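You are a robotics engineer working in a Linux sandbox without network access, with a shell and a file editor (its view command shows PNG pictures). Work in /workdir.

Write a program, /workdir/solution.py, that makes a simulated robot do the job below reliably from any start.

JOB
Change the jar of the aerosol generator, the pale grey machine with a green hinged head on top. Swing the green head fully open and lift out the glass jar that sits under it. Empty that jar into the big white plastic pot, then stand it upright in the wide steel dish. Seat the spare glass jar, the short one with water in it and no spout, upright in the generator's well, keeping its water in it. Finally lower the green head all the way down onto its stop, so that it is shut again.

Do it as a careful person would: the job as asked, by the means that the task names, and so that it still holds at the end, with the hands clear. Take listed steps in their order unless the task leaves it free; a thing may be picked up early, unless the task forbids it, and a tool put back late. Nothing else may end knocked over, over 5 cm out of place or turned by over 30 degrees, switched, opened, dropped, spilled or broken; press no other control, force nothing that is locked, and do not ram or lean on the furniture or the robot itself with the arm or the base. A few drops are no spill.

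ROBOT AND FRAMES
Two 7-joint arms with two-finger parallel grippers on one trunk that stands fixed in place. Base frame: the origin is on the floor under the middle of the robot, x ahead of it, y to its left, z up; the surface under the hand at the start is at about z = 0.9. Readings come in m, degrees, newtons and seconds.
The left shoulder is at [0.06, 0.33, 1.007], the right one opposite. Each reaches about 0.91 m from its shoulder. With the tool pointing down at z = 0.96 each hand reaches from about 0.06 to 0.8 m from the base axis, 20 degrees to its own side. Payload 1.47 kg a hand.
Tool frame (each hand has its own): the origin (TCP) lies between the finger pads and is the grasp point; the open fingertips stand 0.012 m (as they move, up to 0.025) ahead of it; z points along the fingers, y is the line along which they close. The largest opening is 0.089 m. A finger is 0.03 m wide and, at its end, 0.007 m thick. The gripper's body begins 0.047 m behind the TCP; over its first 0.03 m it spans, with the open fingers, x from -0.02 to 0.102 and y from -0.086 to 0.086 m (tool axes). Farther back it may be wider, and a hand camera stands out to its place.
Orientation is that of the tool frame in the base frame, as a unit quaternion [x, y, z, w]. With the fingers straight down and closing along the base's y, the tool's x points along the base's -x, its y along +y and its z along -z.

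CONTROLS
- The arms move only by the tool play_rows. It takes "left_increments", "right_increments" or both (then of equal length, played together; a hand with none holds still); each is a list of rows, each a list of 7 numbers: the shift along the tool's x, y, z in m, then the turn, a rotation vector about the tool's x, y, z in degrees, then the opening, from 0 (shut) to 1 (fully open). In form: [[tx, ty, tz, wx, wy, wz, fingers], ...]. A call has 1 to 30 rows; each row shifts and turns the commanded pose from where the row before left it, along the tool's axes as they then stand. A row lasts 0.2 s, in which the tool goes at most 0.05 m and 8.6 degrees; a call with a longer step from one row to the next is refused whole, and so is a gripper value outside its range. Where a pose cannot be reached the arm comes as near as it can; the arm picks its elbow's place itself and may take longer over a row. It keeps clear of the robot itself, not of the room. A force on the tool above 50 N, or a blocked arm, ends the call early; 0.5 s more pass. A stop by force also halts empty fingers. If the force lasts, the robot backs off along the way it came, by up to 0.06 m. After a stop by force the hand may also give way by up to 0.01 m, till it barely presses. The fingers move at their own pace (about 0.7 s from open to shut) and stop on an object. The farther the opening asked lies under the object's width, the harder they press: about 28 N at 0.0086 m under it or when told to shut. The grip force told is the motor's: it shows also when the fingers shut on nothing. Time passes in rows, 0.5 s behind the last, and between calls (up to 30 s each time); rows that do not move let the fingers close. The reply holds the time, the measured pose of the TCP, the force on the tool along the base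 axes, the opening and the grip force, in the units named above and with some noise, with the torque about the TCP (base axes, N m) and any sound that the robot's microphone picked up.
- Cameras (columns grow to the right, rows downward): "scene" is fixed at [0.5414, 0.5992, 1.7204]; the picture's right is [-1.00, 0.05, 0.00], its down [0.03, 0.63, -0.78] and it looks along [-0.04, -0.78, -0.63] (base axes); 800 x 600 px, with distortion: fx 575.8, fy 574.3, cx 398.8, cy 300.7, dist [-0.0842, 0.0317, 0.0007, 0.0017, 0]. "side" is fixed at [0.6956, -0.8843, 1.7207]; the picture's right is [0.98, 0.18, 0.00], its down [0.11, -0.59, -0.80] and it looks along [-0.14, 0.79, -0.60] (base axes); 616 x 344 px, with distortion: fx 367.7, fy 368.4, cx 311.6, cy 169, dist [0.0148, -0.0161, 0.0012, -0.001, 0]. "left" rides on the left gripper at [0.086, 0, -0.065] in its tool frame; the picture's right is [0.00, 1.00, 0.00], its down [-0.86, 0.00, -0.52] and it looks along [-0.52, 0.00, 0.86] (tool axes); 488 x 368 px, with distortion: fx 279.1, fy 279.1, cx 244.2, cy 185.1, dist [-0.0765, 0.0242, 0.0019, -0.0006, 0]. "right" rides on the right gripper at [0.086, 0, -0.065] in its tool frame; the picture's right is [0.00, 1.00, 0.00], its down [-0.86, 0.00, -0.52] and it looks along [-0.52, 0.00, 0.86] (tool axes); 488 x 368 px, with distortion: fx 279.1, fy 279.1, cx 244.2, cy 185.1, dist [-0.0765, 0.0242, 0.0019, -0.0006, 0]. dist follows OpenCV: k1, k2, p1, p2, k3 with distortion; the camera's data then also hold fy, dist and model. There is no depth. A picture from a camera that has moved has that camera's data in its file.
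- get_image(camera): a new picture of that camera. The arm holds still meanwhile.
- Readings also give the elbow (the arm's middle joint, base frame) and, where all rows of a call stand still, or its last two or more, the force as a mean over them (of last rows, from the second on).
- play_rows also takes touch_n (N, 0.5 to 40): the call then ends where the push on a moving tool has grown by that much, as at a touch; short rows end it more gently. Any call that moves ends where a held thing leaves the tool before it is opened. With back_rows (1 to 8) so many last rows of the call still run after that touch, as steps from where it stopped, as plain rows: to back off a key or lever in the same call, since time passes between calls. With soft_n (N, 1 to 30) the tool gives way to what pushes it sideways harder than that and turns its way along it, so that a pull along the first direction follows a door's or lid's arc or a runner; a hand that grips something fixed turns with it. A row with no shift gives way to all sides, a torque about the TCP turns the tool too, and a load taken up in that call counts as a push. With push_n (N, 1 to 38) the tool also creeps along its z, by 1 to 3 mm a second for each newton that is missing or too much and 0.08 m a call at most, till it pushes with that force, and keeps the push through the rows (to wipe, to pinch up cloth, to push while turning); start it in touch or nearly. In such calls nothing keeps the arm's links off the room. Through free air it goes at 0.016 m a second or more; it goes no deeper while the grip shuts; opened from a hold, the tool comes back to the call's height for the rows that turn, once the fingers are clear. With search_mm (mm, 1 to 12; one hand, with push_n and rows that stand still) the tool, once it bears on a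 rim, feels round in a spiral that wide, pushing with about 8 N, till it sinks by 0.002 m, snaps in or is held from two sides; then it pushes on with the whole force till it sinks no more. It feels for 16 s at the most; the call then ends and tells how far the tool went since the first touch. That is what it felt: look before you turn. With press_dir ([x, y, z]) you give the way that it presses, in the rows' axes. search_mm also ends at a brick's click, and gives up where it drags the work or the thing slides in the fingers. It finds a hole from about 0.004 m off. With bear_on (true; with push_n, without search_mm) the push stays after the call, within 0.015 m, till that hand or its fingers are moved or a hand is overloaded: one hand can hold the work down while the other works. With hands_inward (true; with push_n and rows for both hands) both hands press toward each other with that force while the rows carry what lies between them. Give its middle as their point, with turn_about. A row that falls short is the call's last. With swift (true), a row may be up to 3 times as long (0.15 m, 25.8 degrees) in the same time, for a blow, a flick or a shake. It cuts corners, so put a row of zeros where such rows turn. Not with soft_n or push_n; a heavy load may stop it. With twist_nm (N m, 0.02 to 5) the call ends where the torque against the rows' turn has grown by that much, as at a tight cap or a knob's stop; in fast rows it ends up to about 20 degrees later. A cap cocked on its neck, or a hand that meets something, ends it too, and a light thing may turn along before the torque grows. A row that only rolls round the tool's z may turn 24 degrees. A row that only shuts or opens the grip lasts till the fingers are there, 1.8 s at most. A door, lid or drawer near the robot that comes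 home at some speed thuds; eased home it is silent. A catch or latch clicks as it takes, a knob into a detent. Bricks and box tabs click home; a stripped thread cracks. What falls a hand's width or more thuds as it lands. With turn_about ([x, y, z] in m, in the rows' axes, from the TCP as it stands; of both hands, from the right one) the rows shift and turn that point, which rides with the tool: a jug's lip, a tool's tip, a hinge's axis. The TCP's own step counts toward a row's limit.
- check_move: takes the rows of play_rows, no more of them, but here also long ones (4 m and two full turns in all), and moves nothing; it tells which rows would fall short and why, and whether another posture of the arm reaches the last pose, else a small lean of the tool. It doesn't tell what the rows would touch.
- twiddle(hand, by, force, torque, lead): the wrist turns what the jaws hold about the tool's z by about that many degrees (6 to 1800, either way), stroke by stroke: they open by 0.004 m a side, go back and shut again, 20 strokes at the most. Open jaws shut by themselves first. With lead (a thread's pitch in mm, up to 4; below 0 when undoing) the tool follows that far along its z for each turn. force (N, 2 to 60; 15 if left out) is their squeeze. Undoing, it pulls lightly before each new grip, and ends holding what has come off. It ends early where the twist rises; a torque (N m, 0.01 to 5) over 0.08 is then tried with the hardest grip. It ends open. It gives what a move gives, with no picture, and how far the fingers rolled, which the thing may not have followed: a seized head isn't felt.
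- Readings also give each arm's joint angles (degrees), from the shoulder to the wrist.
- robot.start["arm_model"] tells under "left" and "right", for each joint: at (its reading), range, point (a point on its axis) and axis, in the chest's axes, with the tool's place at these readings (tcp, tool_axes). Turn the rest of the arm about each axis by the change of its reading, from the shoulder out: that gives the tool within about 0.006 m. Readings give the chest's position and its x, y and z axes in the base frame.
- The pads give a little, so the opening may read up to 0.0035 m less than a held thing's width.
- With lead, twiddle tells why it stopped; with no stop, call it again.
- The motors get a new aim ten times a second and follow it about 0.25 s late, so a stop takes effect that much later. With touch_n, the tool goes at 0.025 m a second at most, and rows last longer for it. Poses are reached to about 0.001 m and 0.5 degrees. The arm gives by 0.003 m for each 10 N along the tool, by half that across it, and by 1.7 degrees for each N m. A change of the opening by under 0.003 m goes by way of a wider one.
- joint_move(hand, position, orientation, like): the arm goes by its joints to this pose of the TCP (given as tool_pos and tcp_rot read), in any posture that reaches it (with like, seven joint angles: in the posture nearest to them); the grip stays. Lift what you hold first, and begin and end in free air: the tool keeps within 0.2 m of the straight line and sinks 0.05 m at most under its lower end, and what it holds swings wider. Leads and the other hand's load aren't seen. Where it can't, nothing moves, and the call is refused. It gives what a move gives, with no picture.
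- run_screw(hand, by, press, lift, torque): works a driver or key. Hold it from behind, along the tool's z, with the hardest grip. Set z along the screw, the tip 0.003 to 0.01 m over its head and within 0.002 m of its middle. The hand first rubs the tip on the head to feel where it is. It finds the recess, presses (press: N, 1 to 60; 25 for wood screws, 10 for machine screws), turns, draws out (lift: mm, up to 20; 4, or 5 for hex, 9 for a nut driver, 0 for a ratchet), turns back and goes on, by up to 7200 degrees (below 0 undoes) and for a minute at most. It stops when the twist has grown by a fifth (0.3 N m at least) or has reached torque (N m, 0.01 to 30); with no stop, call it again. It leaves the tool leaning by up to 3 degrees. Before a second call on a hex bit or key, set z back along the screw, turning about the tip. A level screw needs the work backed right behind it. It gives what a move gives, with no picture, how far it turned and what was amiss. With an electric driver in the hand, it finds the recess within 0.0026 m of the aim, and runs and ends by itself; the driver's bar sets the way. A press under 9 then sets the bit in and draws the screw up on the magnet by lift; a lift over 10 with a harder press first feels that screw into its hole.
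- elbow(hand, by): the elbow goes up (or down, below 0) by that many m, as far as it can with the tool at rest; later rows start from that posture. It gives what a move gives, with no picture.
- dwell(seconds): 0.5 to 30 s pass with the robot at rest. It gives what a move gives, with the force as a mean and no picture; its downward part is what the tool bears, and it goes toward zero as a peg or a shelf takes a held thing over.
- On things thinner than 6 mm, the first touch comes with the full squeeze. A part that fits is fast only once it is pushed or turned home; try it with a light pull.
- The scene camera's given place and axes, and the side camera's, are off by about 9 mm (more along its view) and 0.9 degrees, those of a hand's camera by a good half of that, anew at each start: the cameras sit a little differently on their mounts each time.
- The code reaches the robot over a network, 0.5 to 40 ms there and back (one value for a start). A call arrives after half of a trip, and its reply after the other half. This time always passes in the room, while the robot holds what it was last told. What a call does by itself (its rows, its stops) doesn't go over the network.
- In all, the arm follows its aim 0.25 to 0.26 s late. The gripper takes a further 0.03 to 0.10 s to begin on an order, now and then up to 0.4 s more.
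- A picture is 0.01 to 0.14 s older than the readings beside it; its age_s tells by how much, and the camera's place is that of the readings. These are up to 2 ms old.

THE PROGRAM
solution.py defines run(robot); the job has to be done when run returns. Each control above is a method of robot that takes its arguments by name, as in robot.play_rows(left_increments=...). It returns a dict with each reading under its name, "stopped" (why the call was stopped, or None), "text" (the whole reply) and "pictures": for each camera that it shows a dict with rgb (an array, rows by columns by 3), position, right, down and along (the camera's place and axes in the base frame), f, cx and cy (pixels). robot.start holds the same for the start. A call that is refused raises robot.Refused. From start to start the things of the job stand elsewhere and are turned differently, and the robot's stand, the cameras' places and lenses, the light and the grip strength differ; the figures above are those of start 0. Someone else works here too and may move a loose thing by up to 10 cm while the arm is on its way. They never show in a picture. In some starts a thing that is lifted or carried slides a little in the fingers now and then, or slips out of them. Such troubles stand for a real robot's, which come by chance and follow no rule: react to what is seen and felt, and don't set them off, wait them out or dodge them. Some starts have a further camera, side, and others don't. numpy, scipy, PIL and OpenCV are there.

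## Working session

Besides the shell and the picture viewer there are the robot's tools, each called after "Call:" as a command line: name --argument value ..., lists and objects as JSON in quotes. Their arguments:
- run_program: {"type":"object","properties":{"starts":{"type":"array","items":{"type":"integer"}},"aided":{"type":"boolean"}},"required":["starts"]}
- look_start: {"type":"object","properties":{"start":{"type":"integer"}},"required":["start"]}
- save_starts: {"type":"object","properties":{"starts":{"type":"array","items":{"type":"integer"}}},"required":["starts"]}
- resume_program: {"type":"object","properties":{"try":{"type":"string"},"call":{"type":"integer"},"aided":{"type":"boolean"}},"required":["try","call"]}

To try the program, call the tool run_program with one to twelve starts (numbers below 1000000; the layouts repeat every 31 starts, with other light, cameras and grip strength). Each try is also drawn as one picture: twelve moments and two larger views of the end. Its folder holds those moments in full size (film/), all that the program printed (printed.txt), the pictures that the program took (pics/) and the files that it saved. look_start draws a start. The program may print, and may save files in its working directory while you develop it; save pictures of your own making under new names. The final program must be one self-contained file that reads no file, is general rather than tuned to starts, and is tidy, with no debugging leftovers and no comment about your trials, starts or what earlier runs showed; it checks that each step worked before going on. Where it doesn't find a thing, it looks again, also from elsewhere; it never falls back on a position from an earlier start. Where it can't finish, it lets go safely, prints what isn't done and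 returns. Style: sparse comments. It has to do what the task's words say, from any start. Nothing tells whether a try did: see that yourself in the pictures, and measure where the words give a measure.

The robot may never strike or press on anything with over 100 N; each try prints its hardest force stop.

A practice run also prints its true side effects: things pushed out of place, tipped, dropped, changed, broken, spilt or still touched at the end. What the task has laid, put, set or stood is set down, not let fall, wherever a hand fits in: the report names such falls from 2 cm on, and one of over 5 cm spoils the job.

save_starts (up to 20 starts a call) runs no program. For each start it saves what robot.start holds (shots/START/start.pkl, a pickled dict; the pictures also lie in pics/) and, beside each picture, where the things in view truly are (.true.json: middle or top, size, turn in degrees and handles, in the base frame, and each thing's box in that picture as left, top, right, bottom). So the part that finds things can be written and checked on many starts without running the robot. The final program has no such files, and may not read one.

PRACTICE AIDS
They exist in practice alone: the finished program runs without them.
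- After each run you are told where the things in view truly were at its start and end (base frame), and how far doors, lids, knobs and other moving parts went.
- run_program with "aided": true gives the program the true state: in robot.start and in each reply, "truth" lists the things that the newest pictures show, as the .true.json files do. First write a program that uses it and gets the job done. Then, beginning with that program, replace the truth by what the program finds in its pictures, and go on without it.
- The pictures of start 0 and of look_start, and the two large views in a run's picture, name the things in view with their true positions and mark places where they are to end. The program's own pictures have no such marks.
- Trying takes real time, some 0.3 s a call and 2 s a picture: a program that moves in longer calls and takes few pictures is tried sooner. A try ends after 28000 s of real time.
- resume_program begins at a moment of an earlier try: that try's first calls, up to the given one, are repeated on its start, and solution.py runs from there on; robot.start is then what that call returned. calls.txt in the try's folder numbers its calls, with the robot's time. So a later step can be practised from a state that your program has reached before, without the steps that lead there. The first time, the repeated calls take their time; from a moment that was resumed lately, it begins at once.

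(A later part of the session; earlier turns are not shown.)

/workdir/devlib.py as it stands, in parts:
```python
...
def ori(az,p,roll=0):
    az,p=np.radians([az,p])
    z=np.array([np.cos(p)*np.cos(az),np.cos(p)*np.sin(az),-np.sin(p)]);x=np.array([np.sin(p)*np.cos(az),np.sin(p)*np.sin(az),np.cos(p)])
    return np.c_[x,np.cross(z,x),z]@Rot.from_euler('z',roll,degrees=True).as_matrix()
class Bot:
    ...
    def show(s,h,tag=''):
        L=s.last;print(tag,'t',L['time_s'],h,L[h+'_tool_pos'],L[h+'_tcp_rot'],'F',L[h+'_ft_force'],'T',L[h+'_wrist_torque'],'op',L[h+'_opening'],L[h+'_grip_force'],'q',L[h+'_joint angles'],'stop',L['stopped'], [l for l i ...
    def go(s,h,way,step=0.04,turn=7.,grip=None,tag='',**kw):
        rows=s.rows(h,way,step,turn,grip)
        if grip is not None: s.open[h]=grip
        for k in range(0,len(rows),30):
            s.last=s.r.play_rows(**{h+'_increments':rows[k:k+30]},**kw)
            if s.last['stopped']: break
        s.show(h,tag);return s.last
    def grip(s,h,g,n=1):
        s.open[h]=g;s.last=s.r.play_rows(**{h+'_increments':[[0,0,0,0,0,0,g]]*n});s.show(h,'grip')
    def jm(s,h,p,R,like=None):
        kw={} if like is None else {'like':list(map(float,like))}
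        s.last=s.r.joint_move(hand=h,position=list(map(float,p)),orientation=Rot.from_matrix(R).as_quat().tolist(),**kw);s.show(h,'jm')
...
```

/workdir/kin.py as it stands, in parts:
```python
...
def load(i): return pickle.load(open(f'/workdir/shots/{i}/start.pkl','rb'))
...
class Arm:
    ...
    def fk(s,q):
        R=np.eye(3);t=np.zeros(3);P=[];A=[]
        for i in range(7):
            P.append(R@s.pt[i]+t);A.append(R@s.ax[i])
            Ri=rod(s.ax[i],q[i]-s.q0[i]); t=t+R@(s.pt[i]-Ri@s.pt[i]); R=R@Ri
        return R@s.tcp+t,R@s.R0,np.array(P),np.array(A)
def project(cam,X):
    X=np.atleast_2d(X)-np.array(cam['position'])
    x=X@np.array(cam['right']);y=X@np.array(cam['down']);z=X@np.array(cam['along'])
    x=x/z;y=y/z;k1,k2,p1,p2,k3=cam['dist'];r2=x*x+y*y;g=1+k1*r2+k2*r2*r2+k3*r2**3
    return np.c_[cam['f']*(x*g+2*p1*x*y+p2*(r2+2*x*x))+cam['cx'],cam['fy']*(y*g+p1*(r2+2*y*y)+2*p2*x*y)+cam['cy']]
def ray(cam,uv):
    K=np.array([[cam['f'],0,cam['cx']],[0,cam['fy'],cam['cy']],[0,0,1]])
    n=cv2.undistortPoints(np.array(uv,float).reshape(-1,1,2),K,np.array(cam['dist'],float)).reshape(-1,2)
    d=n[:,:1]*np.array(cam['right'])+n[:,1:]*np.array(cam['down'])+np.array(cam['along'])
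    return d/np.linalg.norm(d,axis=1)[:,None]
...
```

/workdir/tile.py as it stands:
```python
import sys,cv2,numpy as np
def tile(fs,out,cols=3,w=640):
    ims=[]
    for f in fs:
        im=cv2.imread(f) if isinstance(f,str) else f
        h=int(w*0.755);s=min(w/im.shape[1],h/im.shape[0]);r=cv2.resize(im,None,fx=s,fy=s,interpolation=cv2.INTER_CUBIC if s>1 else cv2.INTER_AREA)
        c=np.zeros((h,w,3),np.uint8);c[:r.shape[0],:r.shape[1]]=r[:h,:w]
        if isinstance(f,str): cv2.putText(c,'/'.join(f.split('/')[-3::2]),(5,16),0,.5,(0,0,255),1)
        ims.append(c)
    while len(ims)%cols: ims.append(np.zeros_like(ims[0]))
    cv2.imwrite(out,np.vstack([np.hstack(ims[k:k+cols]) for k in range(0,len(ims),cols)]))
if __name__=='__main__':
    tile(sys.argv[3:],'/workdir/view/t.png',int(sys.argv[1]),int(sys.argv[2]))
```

View /workdir/view/t.png

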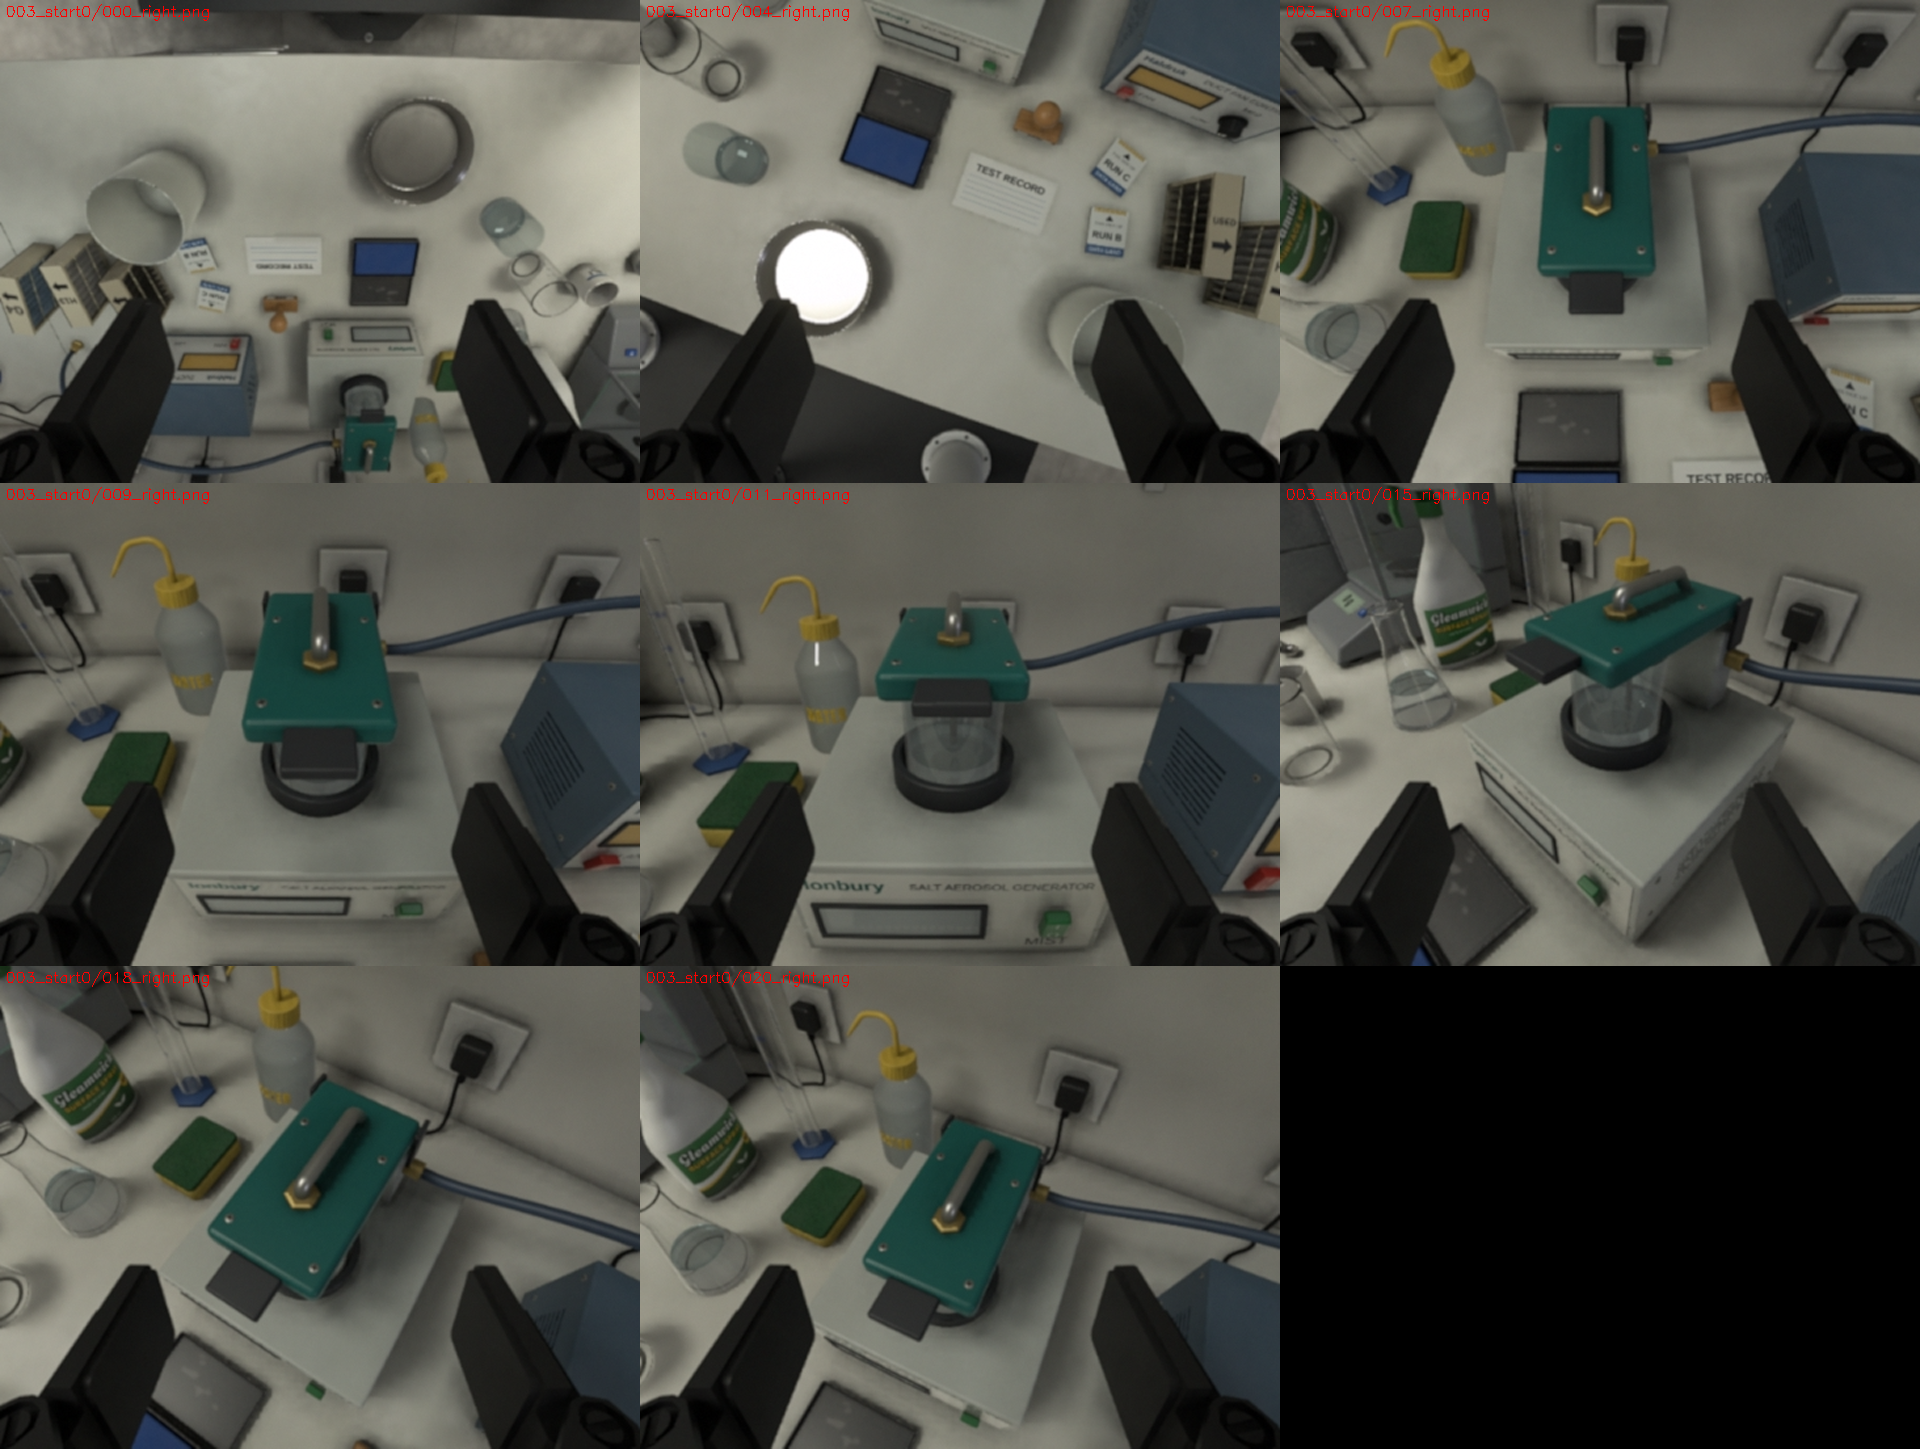

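```bash
cd /workdir && cat >> kin.py <<'E'
def pic(path):
    c=json.load(open(path[:-4]+'.json'))
    for k in ('position','right','down','along','dist'): c[k]=np.array(c[k],float)
    c['rgb']=cv2.imread(path)[:,:,::-1].copy();return c
def camR(c): return Rot.from_matrix(np.c_[c['right'],c['down'],c['along']]).as_matrix()
def fix(c,e):
    R=camR(c);R2=R@Rot.from_rotvec(e[3:6]).as_matrix();d=dict(c)
    d['position']=c['position']+R@e[:3];d['right'],d['down'],d['along']=R2.T;return d
E
cat > ba.py <<'E'
from kin import *
from scipy.optimize import least_squares
import sys
np.set_printoptions(precision=4,suppress=True)
def matches(cams):
    s=cv2.SIFT_create(contrastThreshold=0.015);F=[]
    for c in cams:
        g=cv2.cvtColor(c['rgb'],cv2.COLOR_RGB2GRAY);g=cv2.resize(g,None,fx=2,fy=2,interpolation=cv2.INTER_CUBIC)
        k,d=s.detectAndCompute(g,None);F.append((np.array([p.pt for p in k])/2-0.25-0.125,d))
    M=[]
    for i in range(len(cams)):
        for j in range(i):
            m=cv2.BFMatcher().knnMatch(F[i][1],F[j][1],k=2)
            m=[a for a,b in m if a.distance<0.75*b.distance]
            if len(m)<4: continue
            a=F[i][0][[x.queryIdx for x in m]];b=F[j][0][[x.trainIdx for x in m]]
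            k=np.linalg.norm(a-b,axis=1)>3
            if k.sum(): M.append((i,j,a[k],b[k]))
    return M
def res(e,cams,M):
    C=[fix(c,e) for c in cams];out=[]
    if len(e)>6:
        for c in C: c['f']*=1+e[6];c['fy']*=1+e[6]
    for i,j,a,b in M:
        ra,rb=ray(C[i],a),ray(C[j],b);t=C[i]['position']-C[j]['position']
        na=np.cross(t,rb);nb=np.cross(t,ra)
        out.append(279*np.sum(na*ra,1)/np.sqrt((na**2).sum(1)+(nb**2).sum(1)))
    return np.concatenate(out)
def calib(cams,n=6):
    M=matches(cams);e=np.zeros(n)
    for sc in (3,1,.4):
        r=least_squares(res,e,args=(cams,M),loss='cauchy',f_scale=sc,x_scale=0.01);e=r.x
    x=res(e,cams,M);J=r.jac
    print('n',len(x),'inl',(abs(x)<1).sum(),'med',np.median(abs(x)),'e mm',e[:3]*1e3,'deg',np.degrees(e[3:6]),e[6:],'sd',np.sqrt(np.diag(np.linalg.inv(J.T@J)))*0.3*1e3)
    return e
if __name__=='__main__':
    cams=[pic(f) for f in sorted(glob.glob(sys.argv[1]))]
    calib(cams);calib(cams,7)
E
python3 ba.py 'runs/003_start0/pics/*right.png'
python3 - <<'E'
import cv2,numpy as np
ims=[]
for f,(x,y) in [('007',(170,70)),('011',(160,80)),('015',(165,50)),('018',(150,100))]:
    im=cv2.imread(f'/workdir/runs/003_start0/pics/{f}_right.png')[y:y+180,x:x+200]
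    im=cv2.resize(im,None,fx=4,fy=4,interpolation=cv2.INTER_CUBIC);im=np.clip(im*1.5,0,255).astype(np.uint8);ims.append(im)
cv2.imwrite('/workdir/view/t.png',np.vstack([np.hstack(ims[:2]),np.hstack(ims[2:])]))
E
```

```text
n 1292 inl 585 med 1.57107272271286 e mm [ 2.046   5.8656 -2.8773] deg [-0.0463  0.3213 -0.205 ] [] sd [0.2554 0.4724 0.5244 0.9099 0.4375 0.5073]
n 1292 inl 432 med 2.929773697183614 e mm [   0.1431   28.1922 -156.0449] deg [3.2175 0.1073 0.4809] [0.3825] sd [0.2646 0.4287 0.7819 1.3029 0.4329 1.325  4.391 ]
```

View /workdir/view/t.png

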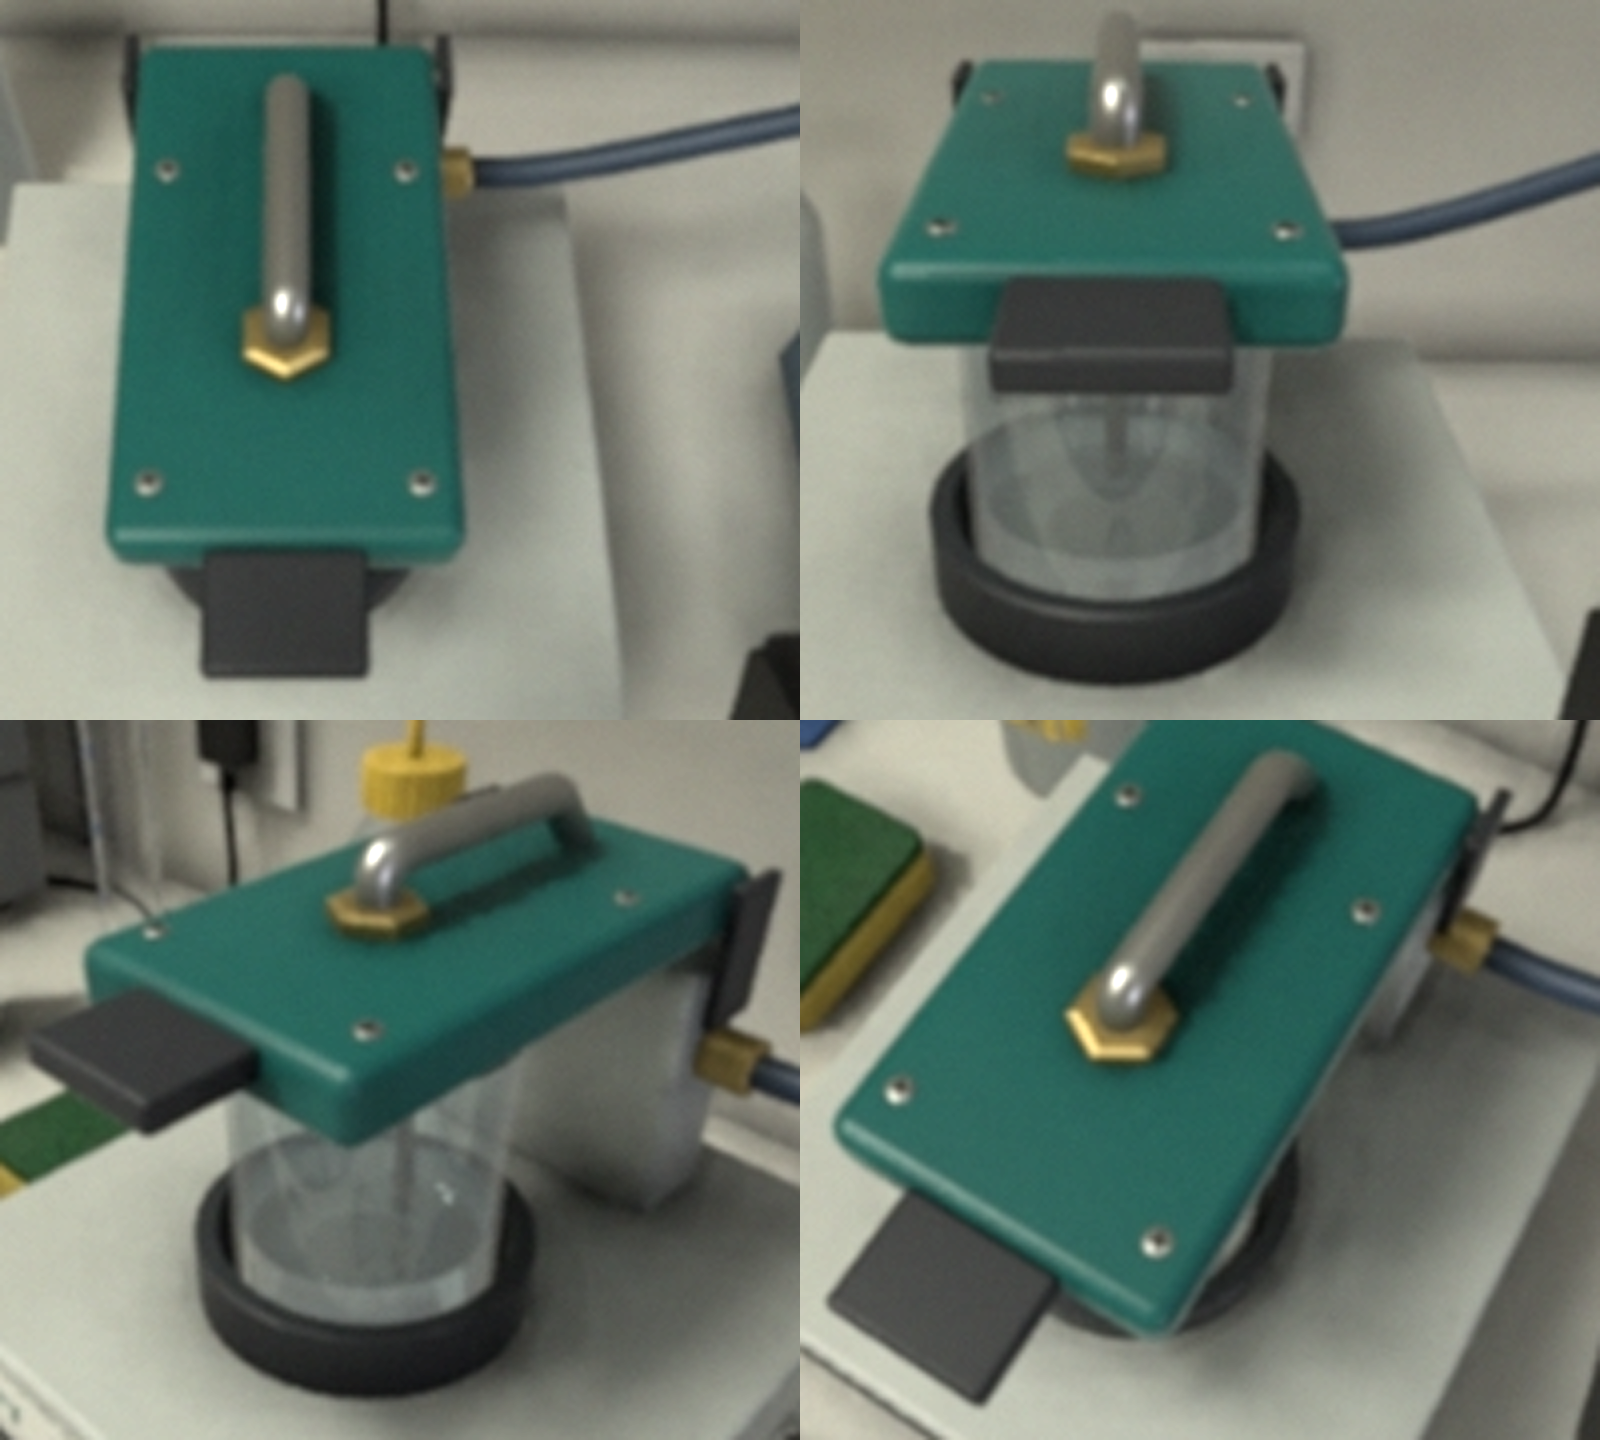

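```bash
cd /workdir && cat > m1.py <<'E'
from ba import *
cams={os.path.basename(f)[:3]:pic(f) for f in sorted(glob.glob('runs/003_start0/pics/*right.png'))} if (os:=__import__('os')) else 0
e=calib(list(cams.values()))
O={'007':(170,70,0,0),'011':(160,80,800,0),'015':(165,50,0,720),'018':(150,100,800,720)}
W=np.array([.755,-.09,0])
def T(name,**o):
    obs=[]
    for k,(u,v) in o.items():
        k=k[1:];x,y,a,b=O[k];c=fix(cams[k],e)
        obs.append((c['position'],ray(c,(x+(u-a+.5)/4-.5,y+(v-b+.5)/4-.5))[0]))
    X,r=tri(obs);print(name,(X-W),np.array(r)*1e3)
T('screw FL',_007=(148,483),_011=(941,226),_015=(154,929),_018=(899,1089))
T('screw FR',_007=(422,483),_011=(1286,229),_015=(367,1029),_018=(1157,1241))
T('screw BL',_007=(167,169),_011=(992,97),_018=(1128,795))
T('screw BR',_007=(406,169),_011=(1241,99),_015=(626,896),_018=(1366,910))
T('tab FL top',_007=(202,668),_011=(992,346),_015=(30,1045),_018=(828,1297))
T('tab FR top',_007=(369,668),_011=(1232,348),_015=(147,1104),_018=(980,1399))
T('tab FR bot',_011=(1230,391),_015=(147,1133))
T('tab BR top',_007=(365,549),_011=(1224,283),_015=(255,1047),_018=(1056,1274))
T('plate FR top',_007=(463,535),_011=(1346,264),_015=(348,1078),_018=(1160,1327))
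T('plate FR bot',_011=(1344,343),_015=(348,1146))
T('plate BR top',_007=(432,46),_011=(1260,62),_015=(745,868),_018=(1478,797))
T('tube tip',_011=(1115,470),_015=(405,1215))
E
python3 m1.py
```

```text
n 1292 inl 585 med 1.57107272271286 e mm [ 2.046   5.8656 -2.8773] deg [-0.0463  0.3213 -0.205 ] [] sd [0.2554 0.4724 0.5244 0.9099 0.4375 0.5073]
screw FL [-0.0354  0.0293  1.1011] [0.1826 0.1245 0.1497 0.0863]
screw FR [-0.0353 -0.031   1.101 ] [0.1164 0.1043 0.0566 0.0607]
screw BL [0.0505 0.0294 1.1009] [0.332  0.0813 0.2905]
screw BR [ 0.0505 -0.031   1.1013] [0.2525 0.2361 0.2297 0.2926]
tab FL top [-0.0757  0.0164  1.0969] [0.2455 1.1816 1.5063 0.4208]
tab FR top [-0.0759 -0.0186  1.0982] [0.1775 0.1667 0.1606 0.1852]
tab FR bot [-0.0766 -0.0184  1.0919] [0.3564 0.3564]
tab BR top [-0.05   -0.0182  1.0978] [0.6214 1.2769 0.7367 0.6329]
plate FR top [-0.0481 -0.0395  1.1002] [1.0876 0.253  0.7109 0.4993]
plate FR bot [-0.0497 -0.0403  1.0866] [0.517 0.517]
plate BR top [ 0.0922 -0.0395  1.1002] [0.9936 0.3656 1.1413 0.26  ]
tube tip [ 0.0162 -0.0014  1.0144] [1.2012 1.2012]
```

```bash
cd /workdir
cat > emu.py <<'E'
from kin import *
from devlib import ori
np.set_printoptions(precision=1,suppress=True,linewidth=150)
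def jac(a,q):
    p,R,P,A=a.fk(q);return p,R,np.r_[np.cross(A,p-P).T,A.T]
def step(a,q,p1,R1,w=np.ones(7)):
    for it in range(20):
        p,R,J=jac(a,q);e=np.r_[p1-p,Rot.from_matrix(R1@R.T).as_rotvec()]
        if np.abs(e).max()<1e-5: break
        Jw=J*w;q=q+w*(Jw.T@np.linalg.solve(Jw@Jw.T+1e-5*np.eye(6),e))
    return q
def path(a,q,p1,R1,n=20,**k):
    p,R,_,_=a.fk(q);w=Rot.from_matrix(R.T@R1).as_rotvec()
    for t in np.linspace(0,1,n+1)[1:]: q=step(a,q,p+(p1-p)*t,R@Rot.from_rotvec(w*t).as_matrix(),**k)
    return q
if __name__=='__main__':
    a=Arm(load(0),'right');W=np.array([.755,-.09,1])
    Q=np.radians([[18.3,-30.3,0.9,100.4,0.8,79.8,-0.7],[4.8,-2.8,22.1,102.1,-38.2,35.4,50.0],[0.1,-4.0,26.0,118.5,-106.7,25.3,117.4],[3.3,-2.8,29.6,130.3,-132.6,47.9,145.2],[106.4,-57.8,-86.9,107.3,-163.6,-12.3,103.7],[175.6,-28.5,-155.3,50.6,-173.8,-49.0,159.1]])
    for i in range(5):
        p,R,_,_=a.fk(Q[i+1]);print(np.degrees(path(a,Q[i],p,R)),np.degrees(Q[i+1]),p*1000)
E
python3 emu.py
```

```text
[  5.2  -2.8  21.7 102.1 -38.2  35.4  50. ] [  4.8  -2.8  22.1 102.1 -38.2  35.4  50. ] [ 634.8  -90.4 1219.3]
[   0.1   -4.    26.   118.5 -106.7   25.3  117.4] [   0.1   -4.    26.   118.5 -106.7   25.3  117.4] [ 625.   -88.9 1131.5]
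[   3.2   -2.8   29.7  130.3 -132.6   47.9  145.2] [   3.3   -2.8   29.6  130.3 -132.6   47.9  145.2] [ 605.5  -91.  1089.5]
[  -0.9   -6.3    2.3  127.7 -251.1   45.8  235.2] [ 106.4  -57.8  -86.9  107.3 -163.6  -12.3  103.7] [ 624.3 -199.  1107.4]
[ 173.4  -29.1 -150.2   50.5 -178.2  -48.9  161.3] [ 175.6  -28.5 -155.3   50.6 -173.8  -49.   159.1] [ 681.3 -146.  1196.2]
```

```bash
cd /workdir
cat > e2.py <<'E'
def run(robot):
    b=Bot(robot)
    W=np.array([0.755,-0.09,1.0]);h='right';piv=W+[.089,0,.09]
    def tab(a,p,back=0):
        R=ori(0,p);c=piv+Rot.from_euler('y',a,degrees=True).apply([-.158,0,.004])
        return c-R[:,2]*(.0242-.008+back),R
    def now():
        r=robot.get_image(camera='side');return [t['now'] for t in r['truth'] if t['name']=='generator head']
    pit=lambda a:10-a*.1
    b.jm('left',[0.25,0.4,1.3],ori(0,80),[0,-10,0,60,0,120,0])
    b.jm(h,*tab(0,10,.05),[3,-3,29,125,-120,35,130])
    b.pic(h);b.grip(h,.65);b.pic(h)
    b.go(h,[tab(0,10)],step=.01);b.pic(h)
    b.grip(h,0.36,3);b.pic(h)
    for a in range(10,101,10):
        b.go(h,[tab(x,pit(x)) for x in (a-7.5,a-5,a-2.5,a)],tag=str(a))
        b.last=robot.dwell(seconds=1);b.show(h,'dwell')
        if a in(10,50,80,100):
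            print('now',now());b.pic(h)
            if a!=50:
                b.grip(h,.55,3);print('released',now());b.grip(h,.36,3)
    b.grip(h,.65,3);b.go(h,[tab(100,0,.12)]);b.grip(h,1);b.pic(h)
    b.go(h,[(W+[-.1,0,.16],ori(0,20))]);b.pic(h);b.pic('scene');b.pic('side')
    b.go(h,[(W+[-.08,0,.08],ori(0,20))]);b.pic(h)
    b.go(h,[(W+[-.08,-.08,.14],ori(30,20))]);b.pic(h)
E
cat devlib.py e2.py > solution.py
```

```text
(no output)
```

Call:
run_program --starts '[0]' --aided true

```text
start 0: the program ran to its end; ended at 62 s after 58 calls; force stops 0; side effects: none; picture: runs/004_start0/film.png
truly, at the start (base frame, m): generator head middle [0.774, -0.09, 1.091], turned to -0.0 degrees (shut 0.0, open 100.0); generator jar middle [0.755, -0.09, 1.039], turned -90.0 degrees; waste water pot middle [0.399, -0.399, 0.965], turned -18.0 degrees; steel parts dish middle [0.34, -0.035, 0.921], turned 130.0 degrees; spare jar middle [0.45, 0.122, 0.939], turned -6.0 degrees; well of the generator top [0.755, -0.09, 1.0], turned -90.0 degrees
truly, at the end (base frame, m): generator head middle [0.855, -0.09, 1.159], turned to 98.1 degrees (shut 0.0, open 100.0); generator jar middle [0.755, -0.09, 1.039], turned -90.0 degrees; waste water pot middle [0.399, -0.399, 0.965], turned -18.0 degrees; steel parts dish middle [0.34, -0.035, 0.921], turned 130.0 degrees; spare jar middle [0.45, 0.122, 0.939], turned -6.0 degrees; well of the generator top [0.755, -0.09, 1.0], turned -90.0 degrees; generator switch middle [0.664, -0.154, 0.951], turned to -12.0 degrees (shut -12.0, open 12.0); aerosol generator middle [0.775, -0.09, 0.988], turned -90.0 degrees; rubber stamp middle [0.63, -0.24, 0.939], turned -90.0 degrees; fan switch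 middle [0.704, -0.328, 0.936], turned to -12.0 degrees (shut -12.0, open 12.0); test record card middle [0.53, -0.23, 0.901], turned -90.0 degrees; ink pad middle [0.565, -0.06, 0.908], turned -90.0 degrees; aerosol hose middle [0.804, -0.441, 1.062]; fan control box middle [0.785, -0.405, 0.965], turned -90.0 degrees; memory card middle [0.62, -0.365, 0.902], turned -107.0 degrees; fan speed dial middle [0.698, -0.463, 0.962], turned to -120.0 degrees (shut -120.0, open 120.0)
truly, parts that move: generator head turns from 0 (shut) to 100 (open) degrees: -0 at the start, -0 to 100 on the way, 98.1 at the end; generator switch turns from -12 (shut) to 12 (open) degrees: -12 at the start, -12 to -12 on the way, -12 at the end; fan switch turns from -12 (shut) to 12 (open) degrees: -12 at the start, -12 to -12 on the way, -12 at the end; fan speed dial turns from -120 (shut) to 120 (open) degrees: -120 at the start, -120 to -120 on the way, -120 at the end
, 63.1, -108.8, 22.4, 102.1] stop None []
100 t 47.0 right [0.8555, -0.0899, 1.2478] [0.706, -0.001, 0.708, 0.0] F [-9.4, -1.9, 5.0] T [-0.07, -0.01, -0.05] op 0.0363 11.0 q [9.5, 40.2, 14.8, 53.6, -107.2, 21.6, 98.3] stop None ["right joints allow a turn about the tool's z of: [80.0, -270.0]"]
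dwell t 48.5 right [0.8555, -0.0899, 1.2478] [0.705, 0.0, 0.709, 0.0] F [-8.9, -2.2, 4.0] T [-0.06, -0.03, -0.05] op 0.0363 10.6 q [9.5, 40.2, 14.8, 53.6, -107.3, 21.6, 98.3] stop None []
now [100.0]
grip t 50.3 right [0.8562, -0.0897, 1.2472] [0.706, 0.0, 0.708, 0.0] F [0.2, 0.0, 0.5] T [0.02, 0.0, 0.01] op 0.0488 0.1 q [9.6, 40.3, 14.7, 53.5, -107.1, 21.6, 98.1] stop None ["right joints allow a turn about the tool's z of: [80.0, -270.0]"]
released [99.1]
grip t 51.6 right [0.8563, -0.09, 1.2473] [0.706, -0.001, 0.708, 0.0] F [0.8, -0.4, 0.3] T [0.01, -0.01, 0.19] op 0.0357 10.3 q [9.6, 40.3, 14.7, 53.5, -107.1, 21.7, 98.1] stop None ["right joints allow a turn about the tool's z of: [80.0, -270.0]"]
grip t 52.9 right [0.8563, -0.09, 1.2473] [0.706, -0.001, 0.708, 0.0] F [0.1, -1.1, -0.1] T [-0.02, 0.0, 0.0] op 0.0574 0.1 q [9.6, 40.3, 14.7, 53.5, -107.1, 21.7, 98.1] stop None ["right joints allow a turn about the tool's z of: [80.0, -270.0]"]
 t 54.7 right [0.7444, -0.09, 1.2388] [0.71, 0.0, 0.705, 0.0] F [0.2, 0.3, 0.5] T [-0.04, -0.03, -0.02] op 0.0574 0.2 q [10.8, 13.9, 12.9, 89.6, -119.2, 27.2, 119.0] stop None ["right joints allow a turn about the tool's z of: [60.0, -300.0]"]
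grip t 56.6 right [0.7432, -0.0909, 1.2391] [0.709, 0.0, 0.705, 0.0] F [0.1, 0.7, -0.4] T [-0.01, 0.01, -0.04] op 0.089 0.0 q [10.8, 13.6, 12.9, 89.9, -119.3, 27.1, 119.2] stop None ["right joints allow a turn about the tool's z of: [60.0, -300.0]"]
 t 57.7 right [0.6554, -0.0876, 1.1597] [0.819, -0.002, 0.574, -0.002] F [0.1, -0.7, -0.9] T [0.01, 0.02, 0.03] op 0.089 0.0 q [10.6, 0.4, 13.9, 110.3, -87.3, 23.0, 96.1] stop None ["right joints allow a turn about the tool's z of: [80.0, -270.0]"]
 t 59.0 right [0.6736, -0.0896, 1.0801] [0.821, 0.001, 0.571, 0.002] F [0.4, -0.7, -0.7] T [0.02, -0.03, 0.01] op 0.089 0.0 q [11.0, 7.8, 13.6, 110.9, -105.7, 24.6, 114.1] stop None ["right joints allow a turn about the tool's z of: [60.0, -290.0]"]
 t 61.6 right [0.6751, -0.1722, 1.1403] [0.79, 0.211, 0.556, -0.149] F [1.4, 1.5, 0.6] T [-0.01, -0.02, 0.03] op 0.089 0.0 q [-58.9, 23.5, 69.2, 100.7, -122.8, -13.2, 95.3] stop None ["right joints allow a turn about the tool's z of: [360.0, -320.0]"]
```

```bash
cd /workdir && sed 's/ stop None.*//; s/ q \[.*//' runs/004_start0/printed.txt | grep -v '^[0-9]' | cut -c1-170 | head -36; ls runs/004_start0/pics | grep png | tr '\n' ' '; python3 tile.py 4 480 $(ls runs/004_start0/pics/*right.png | sed -n '3,5p;7,15p')
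```

```text
jm t 2.9 left [0.2499, 0.4004, 1.3002] [0.996, 0.002, 0.086, 0.002] F [0.0, -0.2, -0.6] T [-0.02, 0.02, 0.01] op 0.0886 0.0
jm t 9.0 right [0.6204, -0.0904, 1.1051] [0.765, 0.0, 0.643, -0.001] F [-0.1, -0.4, -0.4] T [-0.01, -0.03, 0.02] op 0.0887 0.0
grip t 10.1 right [0.6205, -0.0904, 1.1054] [0.765, -0.001, 0.643, -0.001] F [0.3, 0.8, -0.4] T [-0.05, 0.0, -0.02] op 0.0583 0.0
 t 11.8 right [0.6704, -0.0892, 1.0966] [0.765, -0.001, 0.643, -0.001] F [0.1, 0.0, 0.3] T [0.01, 0.0, 0.04] op 0.0583 0.2
grip t 13.1 right [0.6704, -0.0898, 1.0965] [0.766, 0.002, 0.643, 0.003] F [-2.0, -2.7, 0.5] T [-0.09, 0.05, -0.02] op 0.0361 10.6
dwell t 15.9 right [0.6735, -0.09, 1.124] [0.76, -0.003, 0.649, 0.0] F [2.0, -2.2, -0.7] T [0.1, 0.0, 0.1] op 0.0361 10.6
now [10.5]
grip t 17.2 right [0.6732, -0.0891, 1.1241] [0.76, 0.0, 0.65, -0.002] F [-0.3, -0.3, 0.2] T [0.0, -0.01, -0.05] op 0.0489 0.2
released [10.5]
grip t 18.5 right [0.6733, -0.09, 1.1239] [0.761, 0.0, 0.649, -0.001] F [-0.5, -2.2, -0.2] T [-0.06, 0.06, -0.22] op 0.0359 11.6
dwell t 21.3 right [0.6812, -0.0902, 1.1497] [0.756, 0.001, 0.655, -0.001] F [-0.1, 0.1, -1.2] T [-0.01, 0.08, 0.1] op 0.0359 10.8
dwell t 24.6 right [0.6934, -0.0901, 1.1739] [0.75, 0.0, 0.661, 0.0] F [4.0, 2.2, -4.0] T [0.05, 0.05, 0.15] op 0.0359 11.5
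dwell t 27.4 right [0.71, -0.0901, 1.1953] [0.743, -0.001, 0.67, 0.001] F [2.9, 1.2, -3.9] T [-0.06, 0.18, 0.03] op 0.0359 11.2
dwell t 30.2 right [0.7298, -0.09, 1.2138] [0.739, -0.002, 0.674, 0.002] F [2.9, -0.2, -5.9] T [-0.02, 0.17, -0.08] op 0.0359 10.4
now [51.6]
dwell t 33.1 right [0.7527, -0.0901, 1.2296] [0.734, 0.003, 0.679, -0.001] F [2.8, -1.3, -8.9] T [0.02, 0.21, -0.05] op 0.0359 11.0
dwell t 35.9 right [0.7762, -0.09, 1.241] [0.725, 0.0, 0.689, -0.002] F [1.9, 0.3, -11.4] T [-0.12, 0.29, -0.03] op 0.0359 10.7
dwell t 39.5 right [0.804, -0.0899, 1.25] [0.717, 0.0, 0.697, 0.001] F [0.7, -1.4, -12.1] T [0.09, 0.26, 0.07] op 0.0359 11.0
now [82.0]
grip t 41.6 right [0.8027, -0.0893, 1.2515] [0.714, 0.0, 0.7, 0.001] F [-0.1, 0.2, -0.2] T [-0.03, 0.0, -0.01] op 0.0487 0.1
released [82.0]
grip t 42.9 right [0.8027, -0.0896, 1.2516] [0.714, 0.0, 0.7, 0.001] F [0.0, -0.8, 1.2] T [0.1, 0.05, 0.19] op 0.0363 11.1
dwell t 45.7 right [0.8306, -0.09, 1.2518] [0.711, 0.0, 0.703, 0.0] F [-0.3, 0.2, 4.0] T [-0.04, 0.03, 0.06] op 0.0363 11.4
dwell t 48.5 right [0.8555, -0.0899, 1.2478] [0.705, 0.0, 0.709, 0.0] F [-8.9, -2.2, 4.0] T [-0.06, -0.03, -0.05] op 0.0363 10.6
now [100.0]
grip t 50.3 right [0.8562, -0.0897, 1.2472] [0.706, 0.0, 0.708, 0.0] F [0.2, 0.0, 0.5] T [0.02, 0.0, 0.01] op 0.0488 0.1
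released [99.1]
grip t 51.6 right [0.8563, -0.09, 1.2473] [0.706, -0.001, 0.708, 0.0] F [0.8, -0.4, 0.3] T [0.01, -0.01, 0.19] op 0.0357 10.3
grip t 52.9 right [0.8563, -0.09, 1.2473] [0.706, -0.001, 0.708, 0.0] F [0.1, -1.1, -0.1] T [-0.02, 0.0, 0.0] op 0.0574 0.1
 t 54.7 right [0.7444, -0.09, 1.2388] [0.71, 0.0, 0.705, 0.0] F [0.2, 0.3, 0.5] T [-0.04, -0.03, -0.02] op 0.0574 0.2
grip t 56.6 right [0.7432, -0.0909, 1.2391] [0.709, 0.0, 0.705, 0.0] F [0.1, 0.7, -0.4] T [-0.01, 0.01, -0.04] op 0.089 0.0
 t 57.7 right [0.6554, -0.0876, 1.1597] [0.819, -0.002, 0.574, -0.002] F [0.1, -0.7, -0.9] T [0.01, 0.02, 0.03] op 0.089 0.0
 t 59.0 right [0.6736, -0.0896, 1.0801] [0.821, 0.001, 0.571, 0.002] F [0.4, -0.7, -0.7] T [0.02, -0.03, 0.01] op 0.089 0.0
 t 61.6 right [0.6751, -0.1722, 1.1403] [0.79, 0.211, 0.556, -0.149] F [1.4, 1.5, 0.6] T [-0.01, -0.02, 0.03] op 0.089 0.0
000_left.png 000_right.png 000_scene.png 000_side.png 004_right.png 006_right.png 008_right.png 010_right.png 014_side.png 015_right.png 017_side.png 029_side.png 030_right.png 039_side.png 040_right.png 042_side.png 049_side.png 050_right.png 053_side.png 059_right.png 061_right.png 062_scene.png 063_side.png 065_right.png 067_right.png 
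```

View /workdir/view/t.png

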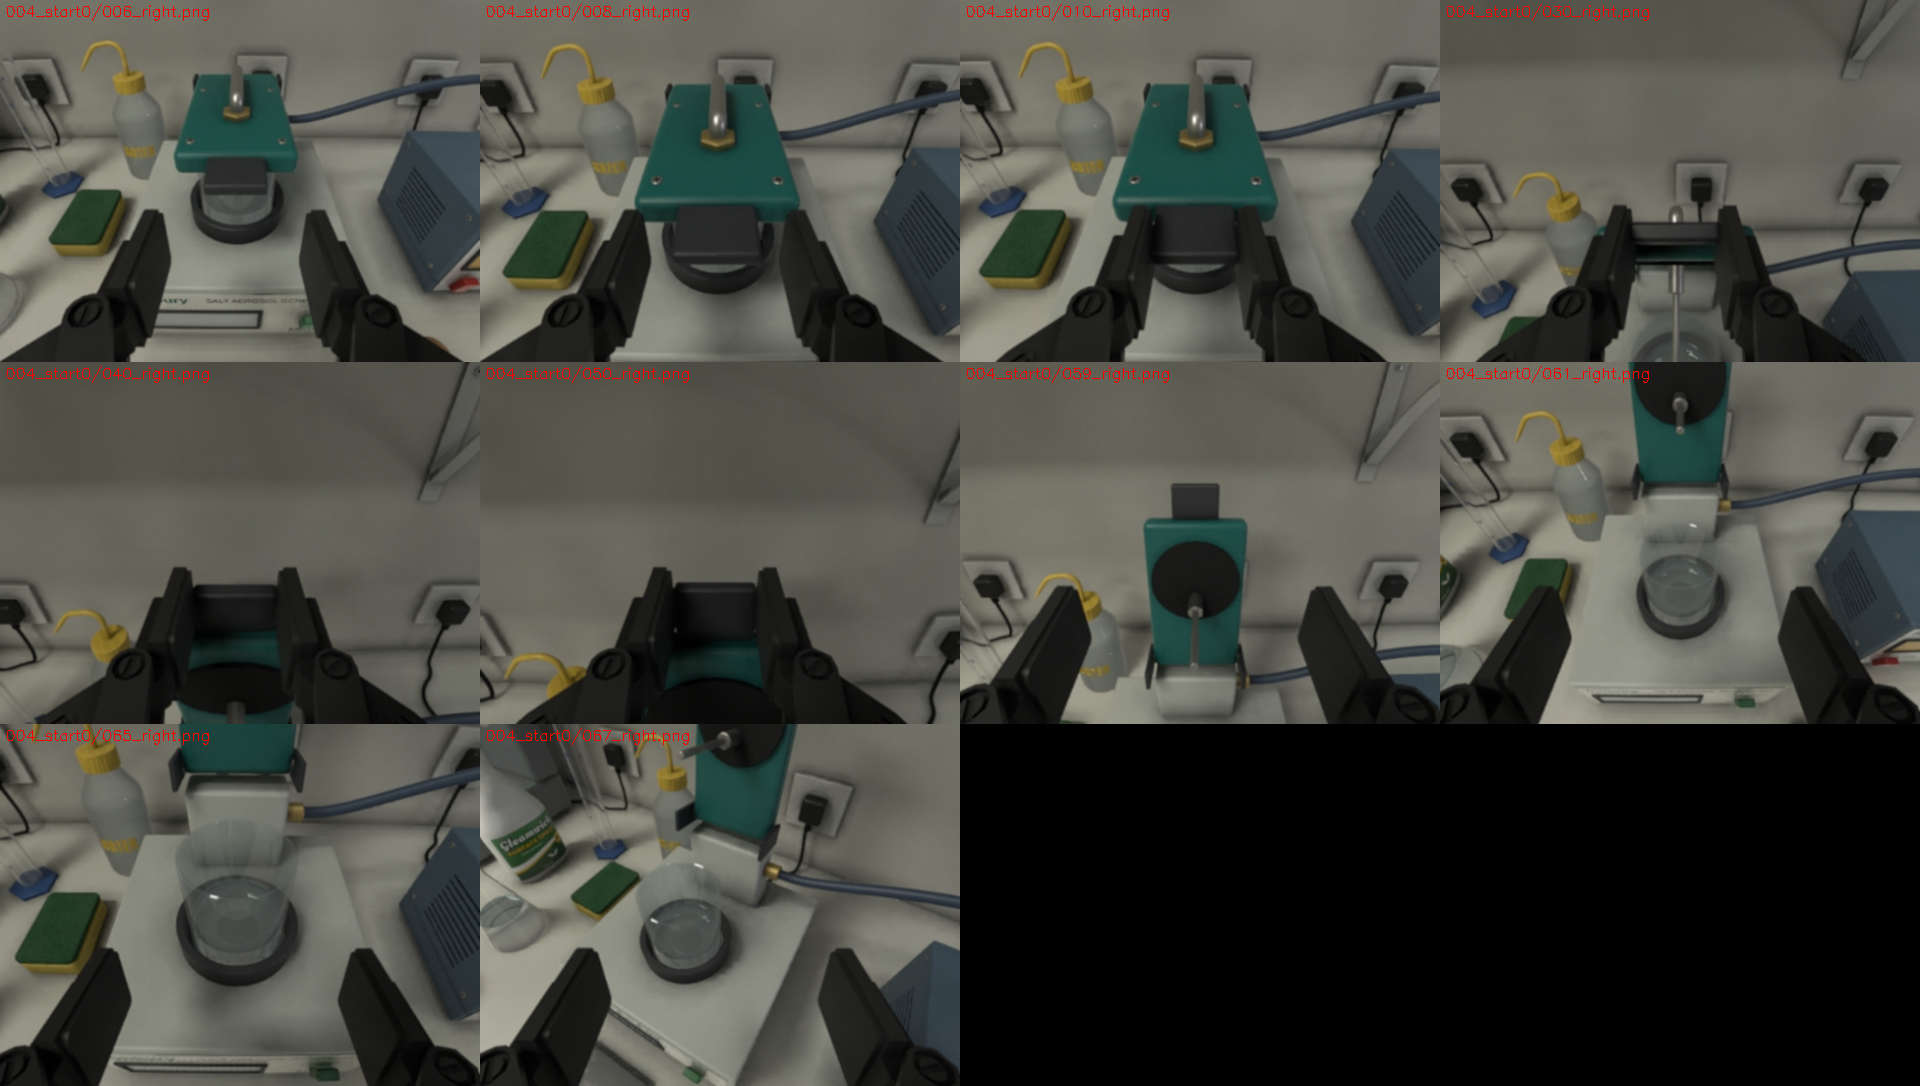

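```bash
cd /workdir
cat > ov.py <<'E'
from kin import *
import sys
# spheres at the zero posture, relative to shoulder: (link, x,y,z, r)
def spheres(a,q):
    p,R,P,A=a.fk(q)
    S=[]
    sh,e0,el,w,fl=P[1],P[2],P[3],P[5],P[6]
    for z in(0,-.09,-.18):S.append((sh+[0,0,z],.075 if z==0 else .06))
    for t in(.3,.6):S.append((sh+(e0-sh)*t,.075))
    S.append((el,.085))
    ax=A[4]*np.sign(A[4]@(w-el))
    for t,r in((.27,.065),(.18,.06),(.09,.06),(0,.065)):S.append((w-ax*t,r))
    for x,y,z,r in [(0,0,-.245,.05),(0,0,-.19,.045),(0,0,-.14,.043),(0,.025,-.105,.036),(0,-.025,-.105,.036),(0,.063,-.062,.023),(0,-.063,-.062,.023),(0,.028,-.066,.021),(0,-.028,-.066,.021),(0,.056,-.028,.017),(0,-.056,-.028,.017),(0,.047,0,.015),(0,-.047,0,.015),(.088,0,-.072,.02),(.06,0,-.11,.018)]:
        S.append((p+R@[x,y,z],r))
    return S
def draw(c,S,k=2):
    im=cv2.resize(c['rgb'][:,:,::-1],None,fx=k,fy=k,interpolation=cv2.INTER_CUBIC)
    for X,r in S:
        z=(X-c['position'])@c['along']
        if z<.1: continue
        u=project(c,X)[0]*k;cv2.circle(im,(int(u[0]),int(u[1])),int(r/z*c['f']*k),(0,0,255),1,cv2.LINE_AA)
    return im
ims=[]
for i,cam,k in((8,'scene',1.2),(10,'scene',1.2)):
    d=load(i);S=[]
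    for h in('left','right'):S+=spheres(Arm(d,h),np.radians(d[h+'_joint angles']))
    ims.append(draw(d['pictures'][cam],S,k)[:720,:560])
d=load(0);c=pic('runs/004_start0/pics/049_side.png')
ims.append(draw(c,spheres(Arm(d,'right'),np.radians([9.5,40.2,14.8,53.6,-107.3,21.6,98.3])),2.1)[:720,150:1000])
cv2.imwrite('view/t.png',np.hstack(ims))
E
python3 ov.py; grep '^jm' runs/004_start0/printed.txt | sed 's/.* q //' | cut -c1-70
```

```text
[-26.4, -38.9, -0.2, 93.1, 5.0, 117.0, -23.6] stop None []
[11.6, -2.8, 17.2, 122.9, -120.6, 33.2, 131.7] stop None []
```

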